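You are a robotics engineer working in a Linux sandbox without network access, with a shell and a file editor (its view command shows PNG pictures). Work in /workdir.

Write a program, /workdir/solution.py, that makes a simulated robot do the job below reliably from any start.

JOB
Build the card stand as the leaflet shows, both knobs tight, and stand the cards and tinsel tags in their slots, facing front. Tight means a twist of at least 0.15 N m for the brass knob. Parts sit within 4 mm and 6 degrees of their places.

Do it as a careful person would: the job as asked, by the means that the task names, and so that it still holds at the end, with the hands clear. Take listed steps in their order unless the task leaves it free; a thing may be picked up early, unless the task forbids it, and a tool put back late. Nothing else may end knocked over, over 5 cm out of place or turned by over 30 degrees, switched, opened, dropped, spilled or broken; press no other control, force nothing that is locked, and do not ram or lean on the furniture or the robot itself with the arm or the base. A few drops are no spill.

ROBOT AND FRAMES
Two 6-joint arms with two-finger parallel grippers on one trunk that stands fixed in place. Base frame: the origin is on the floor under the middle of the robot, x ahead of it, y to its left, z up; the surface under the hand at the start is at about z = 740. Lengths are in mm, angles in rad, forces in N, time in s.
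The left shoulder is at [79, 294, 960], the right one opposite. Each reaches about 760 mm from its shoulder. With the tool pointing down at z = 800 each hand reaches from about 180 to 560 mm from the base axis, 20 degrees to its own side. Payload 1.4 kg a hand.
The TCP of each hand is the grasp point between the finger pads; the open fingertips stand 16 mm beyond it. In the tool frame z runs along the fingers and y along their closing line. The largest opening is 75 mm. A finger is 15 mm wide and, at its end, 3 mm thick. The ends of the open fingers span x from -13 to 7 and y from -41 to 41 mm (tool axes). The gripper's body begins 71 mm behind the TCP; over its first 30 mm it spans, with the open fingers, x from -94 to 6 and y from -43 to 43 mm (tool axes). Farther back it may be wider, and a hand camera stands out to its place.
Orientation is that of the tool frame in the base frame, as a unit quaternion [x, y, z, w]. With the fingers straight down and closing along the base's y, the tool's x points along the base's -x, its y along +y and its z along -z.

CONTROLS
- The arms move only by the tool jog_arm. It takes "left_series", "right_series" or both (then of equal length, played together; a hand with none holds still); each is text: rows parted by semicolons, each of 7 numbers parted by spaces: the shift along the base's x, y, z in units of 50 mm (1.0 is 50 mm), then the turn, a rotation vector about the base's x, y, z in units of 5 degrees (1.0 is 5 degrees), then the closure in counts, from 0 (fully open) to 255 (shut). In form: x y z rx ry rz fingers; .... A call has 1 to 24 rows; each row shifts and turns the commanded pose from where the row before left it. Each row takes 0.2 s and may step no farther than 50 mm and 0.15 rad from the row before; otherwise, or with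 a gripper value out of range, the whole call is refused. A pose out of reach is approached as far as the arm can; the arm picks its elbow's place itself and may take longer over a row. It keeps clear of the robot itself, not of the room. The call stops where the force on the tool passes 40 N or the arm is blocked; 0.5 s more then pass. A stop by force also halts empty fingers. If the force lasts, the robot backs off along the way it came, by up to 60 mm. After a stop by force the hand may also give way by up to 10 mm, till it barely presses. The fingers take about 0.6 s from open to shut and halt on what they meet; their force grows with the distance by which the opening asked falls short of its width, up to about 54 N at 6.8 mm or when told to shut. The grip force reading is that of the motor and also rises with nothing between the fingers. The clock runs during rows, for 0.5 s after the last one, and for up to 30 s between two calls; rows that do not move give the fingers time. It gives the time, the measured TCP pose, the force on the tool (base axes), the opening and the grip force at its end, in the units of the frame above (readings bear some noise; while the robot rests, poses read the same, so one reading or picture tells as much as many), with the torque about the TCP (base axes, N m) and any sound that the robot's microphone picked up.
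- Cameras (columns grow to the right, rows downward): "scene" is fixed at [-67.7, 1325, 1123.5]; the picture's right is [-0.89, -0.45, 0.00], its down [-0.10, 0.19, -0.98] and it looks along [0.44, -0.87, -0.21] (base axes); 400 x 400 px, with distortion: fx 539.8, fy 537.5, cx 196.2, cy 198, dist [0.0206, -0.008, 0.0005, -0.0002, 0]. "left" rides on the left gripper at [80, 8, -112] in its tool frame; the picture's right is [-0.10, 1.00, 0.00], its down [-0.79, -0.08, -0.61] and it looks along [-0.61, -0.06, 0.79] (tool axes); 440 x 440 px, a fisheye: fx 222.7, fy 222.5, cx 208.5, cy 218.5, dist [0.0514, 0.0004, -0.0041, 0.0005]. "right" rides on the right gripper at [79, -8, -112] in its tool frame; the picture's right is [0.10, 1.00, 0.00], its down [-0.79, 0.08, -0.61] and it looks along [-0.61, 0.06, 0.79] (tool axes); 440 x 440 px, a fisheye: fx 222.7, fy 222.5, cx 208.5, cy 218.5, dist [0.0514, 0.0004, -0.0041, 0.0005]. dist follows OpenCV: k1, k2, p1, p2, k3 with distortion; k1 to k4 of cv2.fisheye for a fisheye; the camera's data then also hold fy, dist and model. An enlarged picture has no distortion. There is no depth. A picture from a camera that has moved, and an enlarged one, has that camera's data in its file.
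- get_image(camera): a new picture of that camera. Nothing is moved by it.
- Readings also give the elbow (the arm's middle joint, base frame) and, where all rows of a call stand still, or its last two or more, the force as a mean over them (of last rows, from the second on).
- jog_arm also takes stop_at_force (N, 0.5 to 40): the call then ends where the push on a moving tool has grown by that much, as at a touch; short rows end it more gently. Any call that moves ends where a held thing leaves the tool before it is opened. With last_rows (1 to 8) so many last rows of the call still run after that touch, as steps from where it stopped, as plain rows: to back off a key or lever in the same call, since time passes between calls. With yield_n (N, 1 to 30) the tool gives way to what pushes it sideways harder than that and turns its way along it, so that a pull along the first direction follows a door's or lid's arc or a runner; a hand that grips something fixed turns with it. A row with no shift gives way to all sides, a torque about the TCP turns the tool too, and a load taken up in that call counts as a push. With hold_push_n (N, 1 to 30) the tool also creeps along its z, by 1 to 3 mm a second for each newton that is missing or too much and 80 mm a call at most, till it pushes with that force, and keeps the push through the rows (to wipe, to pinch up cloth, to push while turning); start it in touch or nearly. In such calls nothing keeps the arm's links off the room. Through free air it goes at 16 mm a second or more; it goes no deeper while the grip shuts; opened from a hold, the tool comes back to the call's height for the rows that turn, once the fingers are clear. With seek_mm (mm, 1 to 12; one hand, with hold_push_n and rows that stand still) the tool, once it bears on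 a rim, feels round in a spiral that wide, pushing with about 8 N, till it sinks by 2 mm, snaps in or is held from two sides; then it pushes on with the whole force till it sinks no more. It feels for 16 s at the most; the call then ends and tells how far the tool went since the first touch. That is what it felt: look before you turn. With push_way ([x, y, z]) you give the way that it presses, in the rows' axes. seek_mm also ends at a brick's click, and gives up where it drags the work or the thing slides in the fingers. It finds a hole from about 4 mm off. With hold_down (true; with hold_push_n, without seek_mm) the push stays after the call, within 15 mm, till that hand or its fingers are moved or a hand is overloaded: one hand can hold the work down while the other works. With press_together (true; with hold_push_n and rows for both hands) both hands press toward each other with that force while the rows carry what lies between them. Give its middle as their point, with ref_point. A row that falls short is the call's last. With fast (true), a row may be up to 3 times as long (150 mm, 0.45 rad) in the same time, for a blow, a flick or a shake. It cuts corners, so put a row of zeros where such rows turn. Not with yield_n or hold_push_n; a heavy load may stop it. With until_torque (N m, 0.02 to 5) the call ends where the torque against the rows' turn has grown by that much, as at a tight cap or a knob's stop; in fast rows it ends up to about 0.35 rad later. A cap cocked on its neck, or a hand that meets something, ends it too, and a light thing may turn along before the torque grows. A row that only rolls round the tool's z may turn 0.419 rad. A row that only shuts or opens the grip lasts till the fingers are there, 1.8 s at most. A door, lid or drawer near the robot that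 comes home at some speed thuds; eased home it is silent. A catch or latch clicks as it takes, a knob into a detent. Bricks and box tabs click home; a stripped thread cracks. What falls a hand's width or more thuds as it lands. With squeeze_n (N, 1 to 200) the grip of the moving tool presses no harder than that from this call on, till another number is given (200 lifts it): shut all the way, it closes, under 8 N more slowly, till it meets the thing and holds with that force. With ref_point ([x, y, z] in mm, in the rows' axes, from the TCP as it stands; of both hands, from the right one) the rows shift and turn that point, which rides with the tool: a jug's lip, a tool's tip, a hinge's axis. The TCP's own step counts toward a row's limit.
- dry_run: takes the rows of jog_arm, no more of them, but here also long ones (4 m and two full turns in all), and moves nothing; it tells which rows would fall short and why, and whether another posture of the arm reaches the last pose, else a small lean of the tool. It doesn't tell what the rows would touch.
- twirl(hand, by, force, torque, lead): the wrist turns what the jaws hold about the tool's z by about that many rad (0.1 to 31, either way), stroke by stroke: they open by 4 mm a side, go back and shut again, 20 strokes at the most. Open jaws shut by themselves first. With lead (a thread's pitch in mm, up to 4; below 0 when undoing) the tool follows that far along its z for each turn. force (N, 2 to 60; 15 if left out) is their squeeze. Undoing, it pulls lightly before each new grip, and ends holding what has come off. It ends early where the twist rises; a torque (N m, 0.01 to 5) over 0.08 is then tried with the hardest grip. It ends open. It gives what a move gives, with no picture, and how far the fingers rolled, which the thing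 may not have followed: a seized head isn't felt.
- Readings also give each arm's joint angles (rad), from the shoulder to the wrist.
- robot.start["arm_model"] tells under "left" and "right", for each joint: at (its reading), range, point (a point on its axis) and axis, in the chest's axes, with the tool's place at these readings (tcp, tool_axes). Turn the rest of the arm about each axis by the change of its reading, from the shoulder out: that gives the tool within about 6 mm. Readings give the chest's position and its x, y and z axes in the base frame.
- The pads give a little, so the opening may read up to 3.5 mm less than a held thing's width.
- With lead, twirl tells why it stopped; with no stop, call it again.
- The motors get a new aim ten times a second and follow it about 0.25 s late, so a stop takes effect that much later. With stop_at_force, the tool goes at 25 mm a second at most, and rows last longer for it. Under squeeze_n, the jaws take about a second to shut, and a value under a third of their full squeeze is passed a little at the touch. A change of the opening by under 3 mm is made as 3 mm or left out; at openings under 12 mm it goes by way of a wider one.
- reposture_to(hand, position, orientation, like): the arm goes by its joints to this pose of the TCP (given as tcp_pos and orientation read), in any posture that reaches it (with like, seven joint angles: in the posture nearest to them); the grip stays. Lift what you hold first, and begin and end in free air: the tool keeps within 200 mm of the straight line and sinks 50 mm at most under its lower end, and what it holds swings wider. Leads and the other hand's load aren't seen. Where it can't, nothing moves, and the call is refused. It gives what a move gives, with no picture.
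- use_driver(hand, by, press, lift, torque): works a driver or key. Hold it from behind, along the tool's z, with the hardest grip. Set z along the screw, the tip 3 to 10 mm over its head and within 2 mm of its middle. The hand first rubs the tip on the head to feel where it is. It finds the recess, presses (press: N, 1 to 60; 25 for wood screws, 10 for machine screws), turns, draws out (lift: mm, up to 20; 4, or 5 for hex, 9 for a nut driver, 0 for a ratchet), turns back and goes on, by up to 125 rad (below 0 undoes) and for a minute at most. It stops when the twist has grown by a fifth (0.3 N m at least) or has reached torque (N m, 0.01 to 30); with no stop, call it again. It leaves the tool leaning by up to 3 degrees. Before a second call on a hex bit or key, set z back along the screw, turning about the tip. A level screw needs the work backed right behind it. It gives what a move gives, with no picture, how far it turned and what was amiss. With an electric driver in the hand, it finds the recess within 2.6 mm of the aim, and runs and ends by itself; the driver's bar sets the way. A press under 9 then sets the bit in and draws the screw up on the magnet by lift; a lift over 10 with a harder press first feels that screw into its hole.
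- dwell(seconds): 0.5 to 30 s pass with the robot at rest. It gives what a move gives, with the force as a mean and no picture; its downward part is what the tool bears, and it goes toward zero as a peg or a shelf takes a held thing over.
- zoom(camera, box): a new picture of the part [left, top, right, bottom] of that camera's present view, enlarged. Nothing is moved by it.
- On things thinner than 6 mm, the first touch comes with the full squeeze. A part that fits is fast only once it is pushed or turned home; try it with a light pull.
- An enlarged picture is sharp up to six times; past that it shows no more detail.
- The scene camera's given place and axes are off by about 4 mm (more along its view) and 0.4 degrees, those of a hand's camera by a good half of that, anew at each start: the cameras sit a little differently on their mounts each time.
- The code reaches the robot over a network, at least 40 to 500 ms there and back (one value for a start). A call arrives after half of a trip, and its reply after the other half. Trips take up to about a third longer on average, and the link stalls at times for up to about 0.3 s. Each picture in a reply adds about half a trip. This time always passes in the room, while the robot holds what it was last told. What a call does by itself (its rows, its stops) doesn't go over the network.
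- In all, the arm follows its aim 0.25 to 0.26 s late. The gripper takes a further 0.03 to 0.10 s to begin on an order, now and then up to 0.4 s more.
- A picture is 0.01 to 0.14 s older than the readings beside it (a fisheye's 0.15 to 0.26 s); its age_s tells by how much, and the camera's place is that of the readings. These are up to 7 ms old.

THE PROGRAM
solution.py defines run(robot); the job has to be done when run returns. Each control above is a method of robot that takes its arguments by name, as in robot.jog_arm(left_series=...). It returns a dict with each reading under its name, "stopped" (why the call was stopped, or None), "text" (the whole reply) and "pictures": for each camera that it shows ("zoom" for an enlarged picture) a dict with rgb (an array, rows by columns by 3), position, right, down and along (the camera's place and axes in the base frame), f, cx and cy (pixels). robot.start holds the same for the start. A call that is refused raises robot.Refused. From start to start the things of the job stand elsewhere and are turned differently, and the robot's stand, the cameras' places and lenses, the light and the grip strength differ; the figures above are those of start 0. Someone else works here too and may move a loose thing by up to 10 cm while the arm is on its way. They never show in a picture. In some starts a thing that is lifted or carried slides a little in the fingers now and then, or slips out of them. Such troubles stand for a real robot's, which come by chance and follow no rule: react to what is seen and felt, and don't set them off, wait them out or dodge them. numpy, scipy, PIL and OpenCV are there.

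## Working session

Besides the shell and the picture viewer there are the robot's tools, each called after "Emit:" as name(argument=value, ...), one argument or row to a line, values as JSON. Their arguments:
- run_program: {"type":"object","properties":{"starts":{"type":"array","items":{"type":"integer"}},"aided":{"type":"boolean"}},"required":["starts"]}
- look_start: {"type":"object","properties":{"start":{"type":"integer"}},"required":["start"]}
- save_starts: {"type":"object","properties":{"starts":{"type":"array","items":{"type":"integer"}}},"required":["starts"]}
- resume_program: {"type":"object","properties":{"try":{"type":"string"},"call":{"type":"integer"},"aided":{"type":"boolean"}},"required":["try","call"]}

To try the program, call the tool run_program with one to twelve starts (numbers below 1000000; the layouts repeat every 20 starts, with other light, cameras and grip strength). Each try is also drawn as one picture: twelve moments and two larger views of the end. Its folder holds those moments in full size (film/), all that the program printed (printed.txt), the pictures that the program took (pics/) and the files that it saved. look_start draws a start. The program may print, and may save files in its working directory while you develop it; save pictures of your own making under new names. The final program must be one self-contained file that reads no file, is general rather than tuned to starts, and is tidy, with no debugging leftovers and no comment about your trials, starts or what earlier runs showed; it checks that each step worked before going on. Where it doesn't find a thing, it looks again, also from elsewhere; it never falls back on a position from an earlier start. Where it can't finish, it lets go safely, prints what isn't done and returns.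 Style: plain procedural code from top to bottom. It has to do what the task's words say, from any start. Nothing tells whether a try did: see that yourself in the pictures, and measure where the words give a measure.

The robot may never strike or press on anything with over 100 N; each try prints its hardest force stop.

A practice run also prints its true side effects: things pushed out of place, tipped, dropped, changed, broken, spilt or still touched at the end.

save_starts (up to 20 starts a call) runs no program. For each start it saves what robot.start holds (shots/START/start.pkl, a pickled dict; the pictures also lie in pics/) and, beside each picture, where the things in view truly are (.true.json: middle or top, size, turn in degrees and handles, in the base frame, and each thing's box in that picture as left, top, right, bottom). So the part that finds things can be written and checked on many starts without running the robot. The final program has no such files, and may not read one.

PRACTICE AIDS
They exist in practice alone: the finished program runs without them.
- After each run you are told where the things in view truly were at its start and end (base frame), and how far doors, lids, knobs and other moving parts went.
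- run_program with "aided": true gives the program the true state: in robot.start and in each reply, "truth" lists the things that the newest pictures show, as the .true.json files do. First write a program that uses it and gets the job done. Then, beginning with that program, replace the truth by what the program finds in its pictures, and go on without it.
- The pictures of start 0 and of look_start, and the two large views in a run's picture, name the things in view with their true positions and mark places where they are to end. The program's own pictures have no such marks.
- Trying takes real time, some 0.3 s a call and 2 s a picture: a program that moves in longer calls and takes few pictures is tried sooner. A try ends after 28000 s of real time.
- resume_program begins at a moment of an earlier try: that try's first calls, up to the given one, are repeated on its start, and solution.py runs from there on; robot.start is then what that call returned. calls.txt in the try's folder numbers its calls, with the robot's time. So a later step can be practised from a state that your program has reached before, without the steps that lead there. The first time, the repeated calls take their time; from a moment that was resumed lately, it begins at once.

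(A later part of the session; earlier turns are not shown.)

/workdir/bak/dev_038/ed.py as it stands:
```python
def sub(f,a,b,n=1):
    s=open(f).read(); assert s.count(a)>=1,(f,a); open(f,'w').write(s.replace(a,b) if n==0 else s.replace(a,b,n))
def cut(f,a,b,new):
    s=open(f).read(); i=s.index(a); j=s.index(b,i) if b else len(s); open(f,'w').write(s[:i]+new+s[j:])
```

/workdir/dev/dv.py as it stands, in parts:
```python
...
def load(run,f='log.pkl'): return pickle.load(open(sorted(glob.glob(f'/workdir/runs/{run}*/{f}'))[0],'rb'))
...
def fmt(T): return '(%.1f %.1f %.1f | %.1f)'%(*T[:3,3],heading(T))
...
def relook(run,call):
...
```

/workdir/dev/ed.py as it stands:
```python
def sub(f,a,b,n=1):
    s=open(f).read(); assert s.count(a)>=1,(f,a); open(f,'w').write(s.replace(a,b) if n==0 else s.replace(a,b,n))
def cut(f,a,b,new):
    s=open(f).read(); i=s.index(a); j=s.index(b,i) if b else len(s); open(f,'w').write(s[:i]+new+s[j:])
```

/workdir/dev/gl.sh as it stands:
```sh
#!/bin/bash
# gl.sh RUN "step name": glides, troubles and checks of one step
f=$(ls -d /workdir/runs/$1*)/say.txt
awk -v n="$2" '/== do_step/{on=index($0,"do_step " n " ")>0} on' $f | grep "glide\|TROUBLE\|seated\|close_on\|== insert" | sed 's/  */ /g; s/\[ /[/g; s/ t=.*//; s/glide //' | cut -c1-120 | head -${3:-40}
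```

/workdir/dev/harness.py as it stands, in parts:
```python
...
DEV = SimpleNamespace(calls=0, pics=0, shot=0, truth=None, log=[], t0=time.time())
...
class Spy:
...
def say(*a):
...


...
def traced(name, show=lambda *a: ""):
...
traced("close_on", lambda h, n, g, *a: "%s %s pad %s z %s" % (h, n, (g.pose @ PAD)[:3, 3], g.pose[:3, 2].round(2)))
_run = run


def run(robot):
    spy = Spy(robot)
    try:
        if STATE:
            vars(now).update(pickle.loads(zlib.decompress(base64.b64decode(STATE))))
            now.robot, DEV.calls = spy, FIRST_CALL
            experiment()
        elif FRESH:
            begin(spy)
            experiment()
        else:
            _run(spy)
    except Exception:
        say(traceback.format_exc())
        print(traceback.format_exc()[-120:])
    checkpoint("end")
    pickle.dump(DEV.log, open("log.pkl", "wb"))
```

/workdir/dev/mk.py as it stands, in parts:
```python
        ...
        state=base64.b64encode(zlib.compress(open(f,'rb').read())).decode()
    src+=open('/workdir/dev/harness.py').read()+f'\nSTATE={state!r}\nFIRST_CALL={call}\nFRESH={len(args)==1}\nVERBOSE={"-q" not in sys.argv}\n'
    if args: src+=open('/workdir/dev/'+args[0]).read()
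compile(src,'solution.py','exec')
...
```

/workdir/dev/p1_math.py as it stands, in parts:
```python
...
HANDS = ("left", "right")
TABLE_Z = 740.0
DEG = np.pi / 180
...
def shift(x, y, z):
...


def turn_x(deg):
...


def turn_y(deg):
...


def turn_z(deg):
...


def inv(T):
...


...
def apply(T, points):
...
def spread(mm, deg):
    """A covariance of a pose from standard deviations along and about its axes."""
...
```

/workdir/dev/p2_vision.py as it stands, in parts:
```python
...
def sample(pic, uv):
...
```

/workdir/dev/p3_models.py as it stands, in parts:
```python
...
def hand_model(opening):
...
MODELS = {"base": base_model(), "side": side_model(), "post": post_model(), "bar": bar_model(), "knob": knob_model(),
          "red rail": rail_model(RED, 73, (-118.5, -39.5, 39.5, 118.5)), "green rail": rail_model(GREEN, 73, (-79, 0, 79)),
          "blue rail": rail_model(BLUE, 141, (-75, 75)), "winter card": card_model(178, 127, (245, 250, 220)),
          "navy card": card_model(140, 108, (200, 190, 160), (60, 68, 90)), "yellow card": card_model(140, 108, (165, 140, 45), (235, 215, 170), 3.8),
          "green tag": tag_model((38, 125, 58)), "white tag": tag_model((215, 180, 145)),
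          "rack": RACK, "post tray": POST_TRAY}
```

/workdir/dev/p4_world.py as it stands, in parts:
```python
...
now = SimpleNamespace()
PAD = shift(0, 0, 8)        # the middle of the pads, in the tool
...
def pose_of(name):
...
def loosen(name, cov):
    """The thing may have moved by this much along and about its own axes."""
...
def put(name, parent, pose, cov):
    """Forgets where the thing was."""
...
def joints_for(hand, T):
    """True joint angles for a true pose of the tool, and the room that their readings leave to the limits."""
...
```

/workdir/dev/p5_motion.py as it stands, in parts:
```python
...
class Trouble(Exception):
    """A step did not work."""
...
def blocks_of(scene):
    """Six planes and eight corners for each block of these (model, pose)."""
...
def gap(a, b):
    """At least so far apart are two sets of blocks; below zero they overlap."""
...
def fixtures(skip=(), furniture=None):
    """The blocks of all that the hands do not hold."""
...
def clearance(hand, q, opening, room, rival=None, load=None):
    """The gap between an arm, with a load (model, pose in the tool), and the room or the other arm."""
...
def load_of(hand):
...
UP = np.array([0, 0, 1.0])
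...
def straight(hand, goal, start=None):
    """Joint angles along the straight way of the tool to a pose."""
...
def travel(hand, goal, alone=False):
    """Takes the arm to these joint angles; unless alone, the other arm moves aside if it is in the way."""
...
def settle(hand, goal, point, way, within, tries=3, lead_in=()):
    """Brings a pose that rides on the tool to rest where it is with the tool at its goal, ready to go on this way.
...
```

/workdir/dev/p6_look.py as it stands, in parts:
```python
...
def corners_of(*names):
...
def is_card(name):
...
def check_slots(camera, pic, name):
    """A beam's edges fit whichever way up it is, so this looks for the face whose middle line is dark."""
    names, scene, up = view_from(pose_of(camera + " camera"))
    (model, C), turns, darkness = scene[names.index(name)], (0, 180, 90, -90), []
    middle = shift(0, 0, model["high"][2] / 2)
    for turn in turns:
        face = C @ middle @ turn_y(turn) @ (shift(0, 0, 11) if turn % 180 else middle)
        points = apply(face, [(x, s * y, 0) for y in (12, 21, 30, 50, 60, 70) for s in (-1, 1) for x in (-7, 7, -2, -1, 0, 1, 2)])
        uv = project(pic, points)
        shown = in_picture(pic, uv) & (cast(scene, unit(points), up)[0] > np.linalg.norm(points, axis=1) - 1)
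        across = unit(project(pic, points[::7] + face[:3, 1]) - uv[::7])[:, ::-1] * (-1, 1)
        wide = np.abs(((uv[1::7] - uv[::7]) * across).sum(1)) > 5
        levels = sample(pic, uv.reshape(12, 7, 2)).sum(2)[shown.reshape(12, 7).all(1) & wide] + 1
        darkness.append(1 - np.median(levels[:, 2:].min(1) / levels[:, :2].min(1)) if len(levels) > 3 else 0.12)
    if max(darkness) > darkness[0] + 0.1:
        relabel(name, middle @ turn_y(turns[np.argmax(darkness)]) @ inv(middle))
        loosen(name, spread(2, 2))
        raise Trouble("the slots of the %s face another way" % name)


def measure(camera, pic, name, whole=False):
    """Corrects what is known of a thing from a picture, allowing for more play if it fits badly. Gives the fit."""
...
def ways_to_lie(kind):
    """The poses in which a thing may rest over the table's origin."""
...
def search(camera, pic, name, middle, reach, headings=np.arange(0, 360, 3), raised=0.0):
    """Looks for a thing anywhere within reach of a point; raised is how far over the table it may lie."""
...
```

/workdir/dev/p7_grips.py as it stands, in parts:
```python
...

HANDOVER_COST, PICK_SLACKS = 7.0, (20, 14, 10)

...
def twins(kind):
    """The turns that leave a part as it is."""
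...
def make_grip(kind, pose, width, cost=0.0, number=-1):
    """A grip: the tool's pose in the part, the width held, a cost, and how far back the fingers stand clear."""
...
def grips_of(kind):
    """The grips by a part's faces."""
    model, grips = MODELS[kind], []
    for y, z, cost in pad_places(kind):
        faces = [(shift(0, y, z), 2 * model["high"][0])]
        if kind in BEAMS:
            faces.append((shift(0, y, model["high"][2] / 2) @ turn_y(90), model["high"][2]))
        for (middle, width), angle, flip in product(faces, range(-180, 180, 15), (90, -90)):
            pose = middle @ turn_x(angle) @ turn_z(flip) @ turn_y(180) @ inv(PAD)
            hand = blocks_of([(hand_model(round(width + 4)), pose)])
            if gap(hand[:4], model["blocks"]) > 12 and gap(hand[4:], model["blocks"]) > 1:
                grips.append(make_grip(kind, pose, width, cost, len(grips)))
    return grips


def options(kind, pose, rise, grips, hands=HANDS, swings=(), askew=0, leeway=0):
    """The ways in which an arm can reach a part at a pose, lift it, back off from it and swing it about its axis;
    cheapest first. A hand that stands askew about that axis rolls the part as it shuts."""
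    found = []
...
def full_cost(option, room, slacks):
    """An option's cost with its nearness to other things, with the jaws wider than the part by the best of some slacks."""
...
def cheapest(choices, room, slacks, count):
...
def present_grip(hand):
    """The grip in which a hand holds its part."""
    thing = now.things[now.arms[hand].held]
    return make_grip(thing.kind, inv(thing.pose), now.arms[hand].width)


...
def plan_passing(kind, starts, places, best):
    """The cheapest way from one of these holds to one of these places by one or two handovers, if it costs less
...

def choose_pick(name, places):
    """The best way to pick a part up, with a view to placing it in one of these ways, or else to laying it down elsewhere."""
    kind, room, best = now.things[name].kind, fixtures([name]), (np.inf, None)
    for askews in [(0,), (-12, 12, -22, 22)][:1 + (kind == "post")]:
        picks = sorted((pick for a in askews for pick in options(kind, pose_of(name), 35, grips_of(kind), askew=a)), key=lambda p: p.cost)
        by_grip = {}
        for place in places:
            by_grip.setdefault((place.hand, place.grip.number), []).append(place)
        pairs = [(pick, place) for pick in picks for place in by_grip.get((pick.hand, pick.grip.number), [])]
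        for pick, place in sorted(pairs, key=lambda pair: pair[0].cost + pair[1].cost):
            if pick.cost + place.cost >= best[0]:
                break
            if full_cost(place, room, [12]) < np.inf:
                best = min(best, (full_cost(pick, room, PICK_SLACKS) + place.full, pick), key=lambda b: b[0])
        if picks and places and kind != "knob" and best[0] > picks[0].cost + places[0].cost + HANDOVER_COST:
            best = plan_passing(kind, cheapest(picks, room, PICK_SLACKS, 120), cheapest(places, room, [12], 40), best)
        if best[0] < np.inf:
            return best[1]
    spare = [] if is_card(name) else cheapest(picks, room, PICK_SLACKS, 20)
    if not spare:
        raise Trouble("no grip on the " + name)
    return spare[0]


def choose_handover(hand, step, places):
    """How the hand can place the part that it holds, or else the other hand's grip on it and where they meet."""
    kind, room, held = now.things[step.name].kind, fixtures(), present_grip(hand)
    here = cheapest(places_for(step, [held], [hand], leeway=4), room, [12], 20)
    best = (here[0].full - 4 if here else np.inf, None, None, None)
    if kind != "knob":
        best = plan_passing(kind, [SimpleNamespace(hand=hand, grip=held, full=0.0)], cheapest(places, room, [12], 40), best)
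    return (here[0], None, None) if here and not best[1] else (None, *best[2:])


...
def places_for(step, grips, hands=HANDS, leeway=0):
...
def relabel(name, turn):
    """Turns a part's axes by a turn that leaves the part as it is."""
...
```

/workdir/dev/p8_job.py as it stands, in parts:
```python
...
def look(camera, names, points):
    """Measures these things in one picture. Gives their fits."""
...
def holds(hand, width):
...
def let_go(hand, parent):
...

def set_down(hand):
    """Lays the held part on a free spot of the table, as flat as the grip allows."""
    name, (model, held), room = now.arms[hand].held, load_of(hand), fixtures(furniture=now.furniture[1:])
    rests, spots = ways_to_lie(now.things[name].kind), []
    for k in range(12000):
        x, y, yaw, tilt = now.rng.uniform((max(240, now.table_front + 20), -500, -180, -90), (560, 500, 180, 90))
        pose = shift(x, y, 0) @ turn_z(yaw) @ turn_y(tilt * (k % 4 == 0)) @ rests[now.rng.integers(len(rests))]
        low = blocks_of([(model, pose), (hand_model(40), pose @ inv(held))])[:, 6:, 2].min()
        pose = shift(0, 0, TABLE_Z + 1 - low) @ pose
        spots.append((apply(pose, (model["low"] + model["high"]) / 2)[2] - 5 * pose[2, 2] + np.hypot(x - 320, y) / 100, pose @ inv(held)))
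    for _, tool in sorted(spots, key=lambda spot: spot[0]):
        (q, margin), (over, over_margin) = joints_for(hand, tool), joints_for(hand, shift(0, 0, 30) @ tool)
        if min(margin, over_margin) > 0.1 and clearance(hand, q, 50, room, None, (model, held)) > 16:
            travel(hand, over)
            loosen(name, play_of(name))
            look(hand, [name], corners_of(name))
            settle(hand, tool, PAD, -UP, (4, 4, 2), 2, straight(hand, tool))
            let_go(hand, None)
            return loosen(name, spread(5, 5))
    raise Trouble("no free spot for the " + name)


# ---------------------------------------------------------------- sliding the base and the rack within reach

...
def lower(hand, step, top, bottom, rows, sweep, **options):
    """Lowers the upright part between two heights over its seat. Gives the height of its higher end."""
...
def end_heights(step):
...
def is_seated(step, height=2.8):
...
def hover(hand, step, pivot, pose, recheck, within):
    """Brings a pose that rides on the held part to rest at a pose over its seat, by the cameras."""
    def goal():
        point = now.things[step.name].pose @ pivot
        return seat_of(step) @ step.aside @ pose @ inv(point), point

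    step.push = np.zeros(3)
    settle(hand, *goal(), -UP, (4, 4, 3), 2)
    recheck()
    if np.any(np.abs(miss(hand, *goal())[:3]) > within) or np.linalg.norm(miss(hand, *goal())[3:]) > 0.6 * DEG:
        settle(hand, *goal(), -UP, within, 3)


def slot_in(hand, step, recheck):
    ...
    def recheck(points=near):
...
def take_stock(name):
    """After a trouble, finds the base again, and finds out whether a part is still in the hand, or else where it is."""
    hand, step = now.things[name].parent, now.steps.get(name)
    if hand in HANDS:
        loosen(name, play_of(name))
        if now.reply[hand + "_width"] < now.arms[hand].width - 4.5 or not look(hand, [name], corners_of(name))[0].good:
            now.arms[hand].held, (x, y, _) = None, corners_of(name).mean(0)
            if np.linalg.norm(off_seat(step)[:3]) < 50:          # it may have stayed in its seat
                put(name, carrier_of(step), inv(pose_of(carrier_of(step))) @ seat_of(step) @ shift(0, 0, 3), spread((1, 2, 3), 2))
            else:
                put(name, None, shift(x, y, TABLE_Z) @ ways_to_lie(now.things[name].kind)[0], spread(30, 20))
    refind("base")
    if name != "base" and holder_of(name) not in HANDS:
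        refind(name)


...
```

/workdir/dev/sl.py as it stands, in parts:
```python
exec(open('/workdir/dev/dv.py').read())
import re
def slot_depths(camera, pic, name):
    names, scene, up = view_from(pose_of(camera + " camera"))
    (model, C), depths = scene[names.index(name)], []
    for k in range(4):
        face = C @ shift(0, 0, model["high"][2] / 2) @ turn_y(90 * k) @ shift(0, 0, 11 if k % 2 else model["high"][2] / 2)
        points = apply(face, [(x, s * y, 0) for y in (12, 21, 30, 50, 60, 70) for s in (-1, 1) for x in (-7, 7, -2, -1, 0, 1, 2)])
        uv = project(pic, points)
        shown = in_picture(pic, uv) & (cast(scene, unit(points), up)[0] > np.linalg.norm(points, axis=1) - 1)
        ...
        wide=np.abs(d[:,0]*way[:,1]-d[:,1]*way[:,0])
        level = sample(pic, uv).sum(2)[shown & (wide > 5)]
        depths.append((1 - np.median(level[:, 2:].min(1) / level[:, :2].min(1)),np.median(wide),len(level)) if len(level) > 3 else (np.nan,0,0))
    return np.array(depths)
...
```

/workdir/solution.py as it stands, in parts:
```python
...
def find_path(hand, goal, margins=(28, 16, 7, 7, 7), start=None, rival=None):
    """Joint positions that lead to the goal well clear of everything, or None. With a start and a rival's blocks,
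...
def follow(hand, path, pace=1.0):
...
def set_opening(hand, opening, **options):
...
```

View /workdir/pics/a.png

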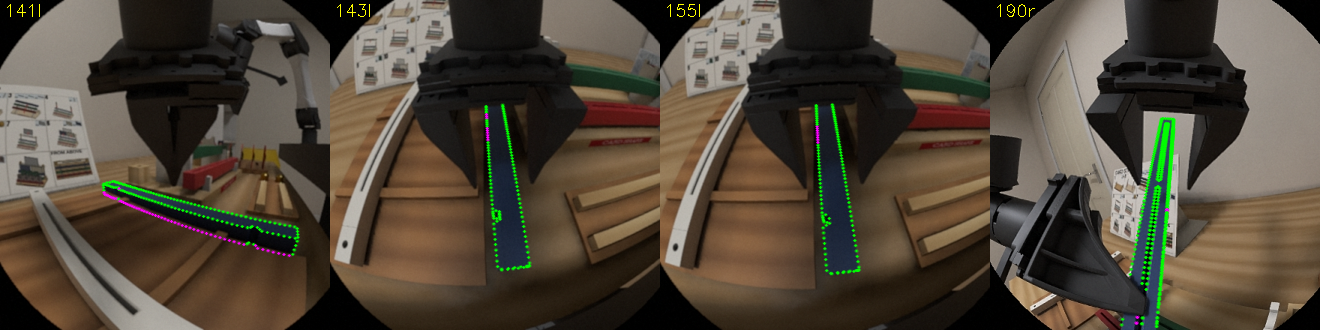

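```bash
cd /workdir/dev; python3 - <<'EOF'
from ed import *
sub('p6_look.py','.all(1) & wide] + 1\n','.all(1) & wide] + 60\n')
sub('sl.py','''level = sample(pic, uv).sum(2)[shown & (wide > 5)]''','''level = sample(pic, uv).sum(2)[shown & (wide > 5)]+60''')
sub('p7_grips.py','''    """The grips by a part's faces."""''','''    """The grips by a part's faces; for a side that lies flat, also by the edges of its highest or lowest step."""''')
sub('p7_grips.py','''                grips.append(make_grip(kind, pose, width, cost, len(grips)))
    return grips
''','''                grips.append(make_grip(kind, pose, width, cost, len(grips)))
    if kind == "side":
        for middle, face, angle, flip in product((shift(0, -40, 100), shift(0, 54, 20) @ turn_x(90)), (0, 180), range(-30, 31, 15), (0, 180)):
            pose = middle @ turn_y(face) @ shift(2.5 - 7 * abs(np.sin(angle * DEG)), 0, 0) @ turn_y(90 + angle) @ turn_z(flip) @ shift(0, 0, -16)
            grips.append(make_grip(kind, pose, 40, EDGE_COST + abs(angle) / 10, len(grips)))
    return grips
''')
sub('p7_grips.py','HANDOVER_COST, PICK_SLACKS = 7.0, (20, 14, 10)','HANDOVER_COST, EDGE_COST, PICK_SLACKS = 7.0, 25.0, (20, 14, 10)')
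sub('p7_grips.py','''    thing = now.things[now.arms[hand].held]
    return make_grip(thing.kind, inv(thing.pose), now.arms[hand].width)
''','''    thing, width = now.things[now.arms[hand].held], now.arms[hand].width
    return make_grip(thing.kind, inv(thing.pose), width, EDGE_COST * (width > 30))
''')
cut('p7_grips.py','def choose_pick(','def choose_handover','''def direct_pick(picks, places, room):
    """The cheapest of these picks whose grip also serves for one of these places: (cost, pick)."""
    best, by_grip = (np.inf, None), {}
    for place in places:
        by_grip.setdefault((place.hand, place.grip.number), []).append(place)
    pairs = [(pick, place) for pick in picks for place in by_grip.get((pick.hand, pick.grip.number), [])]
    for pick, place in sorted(pairs, key=lambda pair: pair[0].cost + pair[1].cost):
        if pick.cost + place.cost >= best[0]:
            break
        if full_cost(place, room, [12]) < np.inf:
            best = min(best, (full_cost(pick, room, PICK_SLACKS) + place.full, pick), key=lambda b: b[0])
    return best


def choose_pick(name, places):
    """The best way to pick a part up, with a view to placing it in one of these ways, or else to laying it down elsewhere."""
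    kind, room = now.things[name].kind, fixtures([name])
    for leeway in (0, 3):
        for askews in [(0,), (-12, 12, -22, 22)][:1 + (kind == "post")]:
            picks = [pick for askew in askews for pick in options(kind, pose_of(name), 35, grips_of(kind), askew=askew, leeway=leeway)]
            picks.sort(key=lambda pick: pick.cost)
            best = direct_pick(picks, places, room)
            if picks and places and kind != "knob" and best[0] > picks[0].cost + places[0].cost + HANDOVER_COST:
                best = plan_passing(kind, cheapest(picks, room, PICK_SLACKS, 120), cheapest(places, room, [12], 40), best)
            if best[0] < np.inf:
                return best[1]
        spare = [] if is_card(name) else cheapest(picks, room, PICK_SLACKS, 20)
        if spare:
            return spare[0]
    raise Trouble("no grip on the " + name)


def choose_spot(hand, places):
    """The tool's pose that lays the held part on a free spot of the table, as flat as the grip allows,
    and if possible so that it can be picked up there for one of these places."""
    kind, (model, held), spots, found = now.things[now.arms[hand].held].kind, load_of(hand), [], []
    rests, room = [rest @ twin for rest in ways_to_lie(kind) for twin in twins(kind)], fixtures()
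    over_table = fixtures(furniture=now.furniture[1:])
    for k in range(20000):
        x, y, yaw, tilt = now.rng.uniform((max(240, now.table_front + 50), -500, -180, -90), (560, 500, 180, 90))
        pose = shift(x, y, 0) @ turn_z(yaw) @ turn_y(tilt * (k % 8 == 0)) @ rests[now.rng.integers(len(rests))]
        low = blocks_of([(model, pose), (hand_model(40), pose @ inv(held))])[:, 6:, 2].min()
        pose = shift(0, 0, TABLE_Z + 1 - low) @ pose
        spots.append((apply(pose, (model["low"] + model["high"]) / 2)[2] - 3 * pose[2, 2] + np.hypot(x - 320, y) / 100, pose))
    for cost, pose in sorted(spots, key=lambda spot: spot[0]):
        if found and (len(found) == 60 or cost > found[0][1] + 6):
            break
        (q, margin), (_, over_margin) = joints_for(hand, pose @ inv(held)), joints_for(hand, shift(0, 0, 30) @ pose @ inv(held))
        if min(margin, over_margin) > 0.1 and clearance(hand, q, 50, over_table, None, (model, held)) > 16:
            picks = options(kind, shift(0, 0, -1) @ pose, 35, grips_of(kind)) if places else []
            found.append((min(direct_pick(picks, places, room)[0], 50) + cost, cost, pose @ inv(held)))
    if not found:
        raise Trouble("no free spot for the " + kind)
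    return min(found, key=lambda spot: spot[0])[2]


''')
cut('p8_job.py','def set_down(','# ---------------------------------------------------------------- sliding','''def set_down(hand, places=()):
    name, tool = now.arms[hand].held, choose_spot(hand, places)
    travel(hand, joints_for(hand, shift(0, 0, 30) @ tool)[0])
    settle(hand, tool, PAD, -UP, (4, 4, 2), 2, straight(hand, tool))
    let_go(hand, None)
    loosen(name, spread(5, 5))


''')
sub('p8_job.py','''            set_down(hand)
    raise Trouble("no way''','''            set_down(hand, places)
    raise Trouble("no way''')
sub('p8_job.py','''        if now.reply[hand + "_width"] < now.arms[hand].width - 4.5 or not look(hand, [name], corners_of(name))[0].good:
''','''        if not holds(hand, now.arms[hand].width):
''')
EOF
python3 sl.py; python3 - <<'EOF'
import pickle,numpy as np
np.set_printoptions(precision=2,suppress=True,linewidth=170)
rows=pickle.load(open('/tmp/sl.pkl','rb'))
for name in ('bar','red rail','green rail','blue rail'):
    D=np.array([r[6][:,0] for r in rows if r[2]==name])
    print(name,'top',np.nanpercentile(D[:,0],[0,5,10,25,50,90]),'others',np.nanpercentile(D[:,1:],[0,50,90,95,99,100]))
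for r in rows:
    D=np.nan_to_num(r[6][:,0],nan=.12)
    if D.max()>D[0]+.05: print(r[0],r[1],r[2],r[3][0],r[4],'m%.2f'%r[5],r[6][:,0])
EOF
cat > e2.py <<'EOF'
exec(open('/workdir/dev/dv.py').read())
camera,pic=relook('038_start104',80)
t=time.time(); f=search(camera,pic,'side 1',corners_of('side 1').mean(0)[:2],130,raised=18); print(time.time()-t,f.matched,f.weight,pose_of('side 1'))
step=now.steps['side 1']; places=places_for(step,grips_of('side'))
t=time.time(); p=choose_pick('side 1',places); print(time.time()-t,p.hand,p.grip.pose,p.full,p.leeway,p.opening)
camera,pic=relook('038_start106',356)
measure(camera,pic,'knob 0'); step=now.steps['knob 0']; places=places_for(step,grips_of('knob')); room=fixtures(['knob 0'])
print([(p.hand,p.grip.number,p.grip.pose[:3,2].round(1),p.grip.pose[:3,0].round(1)) for p in {(p.hand,p.grip.number):p for p in cheapest(places,room,[12],400)}.values()])
p=choose_pick('knob 0',places); print(p.hand,p.tool,p.full)
relabel('knob 0',p.twin); put('knob 0',p.hand,inv(p.grip.pose),spread(1,1)); now.arms[p.hand].held='knob 0'; now.arms[p.hand].width=25
t=time.time(); T=choose_spot(p.hand,places); print(time.time()-t,T@now.things['knob 0'].pose)
put('knob 0',None,shift(0,0,-1)@T@now.things['knob 0'].pose,spread(1,1)); now.arms[p.hand].held=None
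print(direct_pick(options('knob',pose_of('knob 0'),35,grips_of('knob')),places,room)[0]); p=choose_pick('knob 0',places); print(p.hand,p.tool,p.full)
EOF
python3 e2.py
```

```text
bar top [0.29 0.32 0.34 0.48 0.54 0.71] others [-0.06 -0.01  0.    0.    0.54  0.57]
red rail top [0.16 0.22 0.24 0.32 0.47 0.62] others [-0.09 -0.04 -0.02 -0.01  0.03  0.08]
green rail top [0.25 0.29 0.35 0.44 0.52 0.62] others [-0.09 -0.03 -0.01 -0.    0.    0.01]
blue rail top [0.11 0.2  0.24 0.39 0.46 0.62] others [-0.11 -0.02 -0.01  0.    0.05  0.21]
038_start96 249 bar l None m0.98 [ nan  nan 0.57  nan]
038_start96 256 bar l left m0.90 [ nan  nan 0.54  nan]
038_start99 141 blue rail l None m0.70 [  nan -0.02  0.21   nan]
0.35197019577026367 1.0 40.13227656788915 [[   0.     -0.05   -1.    420.65]
 [   0.      1.     -0.05 -354.51]
 [   1.     -0.      0.    766.17]
 [   0.      0.      0.      1.  ]]
1.132432222366333 right [[-0.26  0.   -0.97 14.77]
 [-0.97  0.    0.26 49.86]
 [ 0.    1.   -0.   20.  ]
 [ 0.    0.    0.    1.  ]] 30.521969550178042 0 60
[('left', 17, array([ 0. , -0.9, -0.5]), array([-0. ,  0.5, -0.9])), ('left', 32, array([ 0. ,  0.9, -0.5]), array([-0. , -0.5, -0.9])), ('left', 21, array([ 0. , -0.5, -0.9]), array([-0. ,  0.9, -0.5])), ('left', 30, array([ 0. ,  0.7, -0.7]), array([-0. , -0.7, -0.7])), ('left', 28, array([ 0. ,  0.5, -0.9]), array([-0. , -0.9, -0.5])), ('left', 34, array([ 0. ,  1. , -0.3]), array([-0. , -0.3, -1. ])), ('left', 19, array([ 0. , -0.7, -0.7]), array([-0. ,  0.7, -0.7])), ('left', 36, array([0., 1., 0.]), array([-0.,  0., -1.])), ('left', 15, array([ 0. , -1. , -0.3]), array([-0. ,  0.3, -1. ])), ('left', 13, array([ 0., -1.,  0.]), array([-0., -0., -1.]))]
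right [[  -0.36   -0.92    0.14  344.16]
 [  -0.93    0.34   -0.11 -113.45]
 [   0.05   -0.17   -0.98  761.22]
 [   0.      0.      0.      1.  ]] 7.0508347775421285
3.028777837753296 [[  -0.93    0.16    0.34  337.08]
 [   0.34   -0.06    0.94 -482.6 ]
 [   0.17    0.98    0.    755.48]
 [   0.      0.      0.      1.  ]]
inf
right [[   0.34    0.93   -0.16  343.32]
 [   0.94   -0.34    0.06 -469.44]
 [  -0.     -0.17   -0.98  762.36]
 [   0.      0.      0.      1.  ]] 4.557241242902077
```

```bash
cd /workdir/dev; python3 - <<'EOF'
from ed import *
sub('p6_look.py','if len(levels) > 3 else 0.12)','if len(levels) > 3 else 0.14)')
sub('p6_look.py','max(darkness) > darkness[0] + 0.1:','max(darkness) > darkness[0] + 0.13:')
EOF
cat > e2.py <<'EOF'
exec(open('/workdir/dev/dv.py').read())
camera,pic=relook('038_start106',356)
measure(camera,pic,'knob 0'); room=fixtures(['knob 0'])
for n in ('base','rack','post tray'): print(n,fmt(pose_of(n)))
print(now.table_front)
for k in ('knob 0','knob 1'):
  step=now.steps[k]; places=places_for(step,grips_of('knob'))
  print(k,sorted({(p.hand,int(np.degrees(np.arccos(-p.grip.pose[2,2]))+.5),round(p.full)) for p in cheapest(places,room,[12],400)})[::3])
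  for x in (460,400,340,280,230):
    row=''
    for y in range(450,-451,-75):
        n=0;hs=set()
        for yaw in range(0,360,60):
            pose=shift(x,y,740)@turn_z(yaw)@ways_to_lie('knob')[1]
            if gap(blocks_of([(MODELS['knob'],shift(0,0,1)@pose)]),room)<0: n=-9; break
            picks=options('knob',pose,35,grips_of('knob'))
            n+=direct_pick(picks,places,room)[0]<np.inf
            if yaw%120==0: hs|={h[0] for h in HANDS if cheapest([p for p in picks if p.hand==h][:60],room,PICK_SLACKS,1)}
        row+='  ## ' if n<0 else ' %d%-3s'%(n,''.join(sorted(hs)))
    print(x,row)
EOF
time python3 e2.py
```

```text
base (483.7 37.7 740.0 | 0.1)
rack (328.1 -337.7 740.2 | -1.8)
post tray (332.6 105.8 742.3 | -3.8)
278.3799672388601
knob 0 [('left', 30, 2), ('left', 45, 2), ('left', 45, 5), ('left', 60, 4), ('left', 75, 5), ('left', 90, 5)]
460  4l   4l   3l   1     ##   ##   ##   ##  0     ##   ##   ##  0   
400  4l   4l   5l   1     ##   ##   ##   ##  0     ##   ##   ##  0r  
340  4l   4l   5l    ##   ##   ##   ##   ##  0r    ##   ##   ##  0r  
280  4l   4l   5l   2l    ##   ##   ##  5lr  1r    ##   ##   ##  0r  
230  4l   2l   2l   2l   2lr  2lr  2lr  1lr  0r   0    0r   0r   0r  
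knob 1 [('left', 75, 2), ('right', 45, 2), ('right', 45, 5), ('right', 60, 4), ('right', 75, 4), ('right', 90, 6)]
460  0l   0l   0l   0     ##   ##   ##   ##  0     ##   ##   ##  0   
400  0l   0l   0l   0     ##   ##   ##   ##  0     ##   ##   ##  2r  
340  0l   0l   0l    ##   ##   ##   ##   ##  2r    ##   ##   ##  3r  
280  0l   0l   0l   0l    ##   ##   ##  4lr  2r    ##   ##   ##  4r  
230  0l   0l   0l   0l   1lr  1lr  2lr  2lr  1r   0    1r   2r   4r  
real	1m14.137s
user	1m14.217s
sys	0m0.067s
```

```bash
cd /workdir/dev; python3 - <<'EOF'
from ed import *
cut('p7_grips.py','def choose_spot(','def choose_handover','''def choose_spot(hand, places):
    """The tool's pose that lays the held part on a free spot, as flat as the grip allows, and if possible so that
    it can be picked up there for one of these places. A knob may also go on the post tray, which both hands reach."""
    kind, (model, held), spots, found = now.things[now.arms[hand].held].kind, load_of(hand), [], []
    rests, room = [rest @ twin for rest in ways_to_lie(kind) for twin in twins(kind)], fixtures()
    for k in range(20000):
        x, y, yaw, tilt = now.rng.uniform((max(240, now.table_front + 40), -500, -180, -90), (560, 500, 180, 90))
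        pose = turn_z(yaw) @ turn_y(tilt * (k % 8 == 0)) @ rests[now.rng.integers(len(rests))]
        pose = shift(0, 0, 1 - blocks_of([(model, pose), (hand_model(40), pose @ inv(held))])[:, 6:, 2].min()) @ pose
        floor = (x, y, TABLE_Z) if kind != "knob" or k % 3 else apply(pose_of("post tray"), now.rng.uniform((-26, -146, 9), (26, 90, 9)))
        cost = apply(pose, (model["low"] + model["high"]) / 2)[2] - 3 * pose[2, 2] + np.hypot(floor[0] - 320, floor[1]) / 100
        spots.append((cost, shift(*floor) @ pose))
    for cost, pose in sorted(spots, key=lambda spot: spot[0]):
        if found and (len(found) == 80 or cost > found[0][1] + 6):
            break
        (q, margin), (over, over_margin) = (joints_for(hand, shift(0, 0, z) @ pose @ inv(held)) for z in (0, 30))
        if min(margin, over_margin) > 0.1 and all(clearance(hand, at, 50, room, None, (model, held)) > least for at, least in ((q, 0), (over, 16))):
            picks = options(kind, pose, 35, grips_of(kind)) if places else []
            found.append((min(direct_pick(picks, places, room)[0], 50) + cost, cost, pose @ inv(held)))
    if not found:
        raise Trouble("no free spot for the " + kind)
    return min(found, key=lambda spot: spot[0])[2]


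''')
EOF
cat > e2.py <<'EOF'
exec(open('/workdir/dev/dv.py').read())
for name in ('knob 0','knob 1'):
  for yaw in (0,120,240):
    camera,pic=relook('038_start106',356)
    measure(camera,pic,'knob 0'); step=now.steps[name]; places=places_for(step,grips_of('knob')); room=fixtures(['knob 0'])
    put('knob 0',None,shift(345,-120,740)@turn_z(yaw)@ways_to_lie('knob')[1],spread(1,1))
    for it in range(3):
        d=direct_pick(options('knob',pose_of('knob 0'),35,grips_of('knob')),places,room)[0]
        p=choose_pick('knob 0',places); print(name,yaw,it,'direct %.1f'%d,p.hand,p.tool[:3,2],p.grip.pose[:3,2],end=' ')
        if d<np.inf: print(); break
        relabel('knob 0',p.twin); put('knob 0',p.hand,inv(p.grip.pose),spread(1,1)); now.arms[p.hand].held='knob 0'; now.arms[p.hand].width=25
        t=time.time(); T=choose_spot(p.hand,places)@now.things['knob 0'].pose; print('t%.0f'%(time.time()-t),T[:3,3],T[:3,2])
        put('knob 0',None,shift(0,0,-1)@T,spread(1,1)); now.arms[p.hand].held=None
EOF
time python3 e2.py
```

```text
knob 0 0 0 direct inf right [ 0.26  0.17 -0.95] [ 0.   -0.97  0.26] t13 [313.01 172.19 769.  ] [ 0.74 -0.67  0.  ]
knob 0 0 1 direct 7.3 left [ 0.12  0.13 -0.98] [0. 1. 0.] 
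knob 0 120 0 direct inf right [ 0.15  0.09 -0.98] [0. 1. 0.] t10 [301.    48.92 763.87] [ 0.77 -0.64  0.  ]
knob 0 120 1 direct 6.2 left [ 0.11  0.13 -0.98] [0. 1. 0.] 
knob 0 240 0 direct inf right [ 0.15 -0.09 -0.98] [ 0. -1. -0.] t11 [312.66 100.52 765.88] [ 0.27 -0.96  0.  ]
knob 0 240 1 direct 7.3 left [ 0.09  0.29 -0.95] [ 0.    0.97 -0.26] 
knob 1 0 0 direct inf right [ 0.26  0.17 -0.95] [0.   0.97 0.26] t14 [324.15  64.27 764.98] [-0.96  0.29  0.  ]
knob 1 0 1 direct 6.9 right [ 0.3   0.08 -0.95] [ 0.    0.97 -0.26] 
knob 1 120 0 direct 11.7 right [-0.15 -0.09 -0.98] [ 0. -1.  0.] 
knob 1 240 0 direct inf right [ 0.15 -0.09 -0.98] [ 0.  1. -0.] t12 [303.1   57.67 764.09] [ 0.49 -0.87  0.  ]
knob 1 240 1 direct 8.3 left [ 0.02  0.31 -0.95] [ 0.   -0.97 -0.26] 
real	1m7.076s
user	1m6.846s
sys	0m0.158s
```

```bash
cd /workdir/dev; python3 - <<'EOF'
from ed import *
sub('p8_job.py','''            recheck()
            if is_seated(step, 3.3''','''            recheck()
            if way_in is slot_in and step.depth / 2 < end_heights(step).max() < step.depth - 2:      # it has turned in the fingers
                lower(hand, step, step.depth / 2, -3, 10, (2.5, 2), period=4)
                recheck()
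            if is_seated(step, 3.3''')
sub('harness.py','''_run = run
''','''traced("set_down", lambda h, *a: h)
_run, _pick_up = run, pick_up


def pick_up(name, places):
    hand = _pick_up(name, places)
    if name in DEV.drops:
        DEV.drops.remove(name)
        way = DEV.rng.uniform((-10, -40, 30), (35, 40, 90))
        path = find_path(hand, joints_for(hand, shift(*way) @ pose_of(hand))[0])
        if path is not None:
            follow(hand, path[1:])
        set_opening(hand, now.arms[hand].width + 8)
        set_opening(hand, 0)
        say("DROPPED", name, way)
        raise Trouble("dropped for practice")
    return hand
''')
sub('harness.py','''    spy = Spy(robot)
''','''    spy = Spy(robot)
    DEV.rng = np.random.default_rng(int(abs(sum(robot.start["left_tcp_pos"] + robot.start["right_tcp_pos"])) * 10))
    DEV.drops = [str(DEV.rng.choice(group)) for group in DROPS]
''')
sub('mk.py','''VERBOSE={"-q" not in sys.argv}\\n\'''','''VERBOSE={"-q" not in sys.argv}\\nDROPS={__import__("os").environ.get("DROPS","[]")}\\n\'''')
EOF
cat mk.py; DROPS='[["side 0","side 1"],["post 0","post 1","bar"],["knob 0","knob 1"]]' python3 mk.py; tail -3 ../solution.py; python3 -m py_compile ../solution.py; cp -r /workdir/dev /workdir/bak/dev_039
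rm -rf ../runs/034_* ../runs/036_* ../runs/037_*; df -h /workdir | tail -1
```

```text
"""python3 mk.py [final] | [exp.py [RUN CALL]] [-q]"""
import sys,glob,base64,zlib
args=[a for a in sys.argv[1:] if a!='-q']
src=''.join(open(f).read() for f in sorted(glob.glob('/workdir/dev/p[1-9]_*.py')))
if args[:1]!=['final']:
    state,call=None,0
    if len(args)>2:
        call=int(args[2]); f=sorted(glob.glob(f'/workdir/runs/{args[1]}*/state_{call:04d}.pkl'))[0]
        state=base64.b64encode(zlib.compress(open(f,'rb').read())).decode()
    src+=open('/workdir/dev/harness.py').read()+f'\nSTATE={state!r}\nFIRST_CALL={call}\nFRESH={len(args)==1}\nVERBOSE={"-q" not in sys.argv}\nDROPS={__import__("os").environ.get("DROPS","[]")}\n'
    if args: src+=open('/workdir/dev/'+args[0]).read()
compile(src,'solution.py','exec')
open('/workdir/solution.py','w').write(src); print(len(src.splitlines()),'lines')
2491 lines
FRESH=False
VERBOSE=True
DROPS=[["side 0","side 1"],["post 0","post 1","bar"],["knob 0","knob 1"]]
/dev/vda        252G  5.9G   76G   8% /
```

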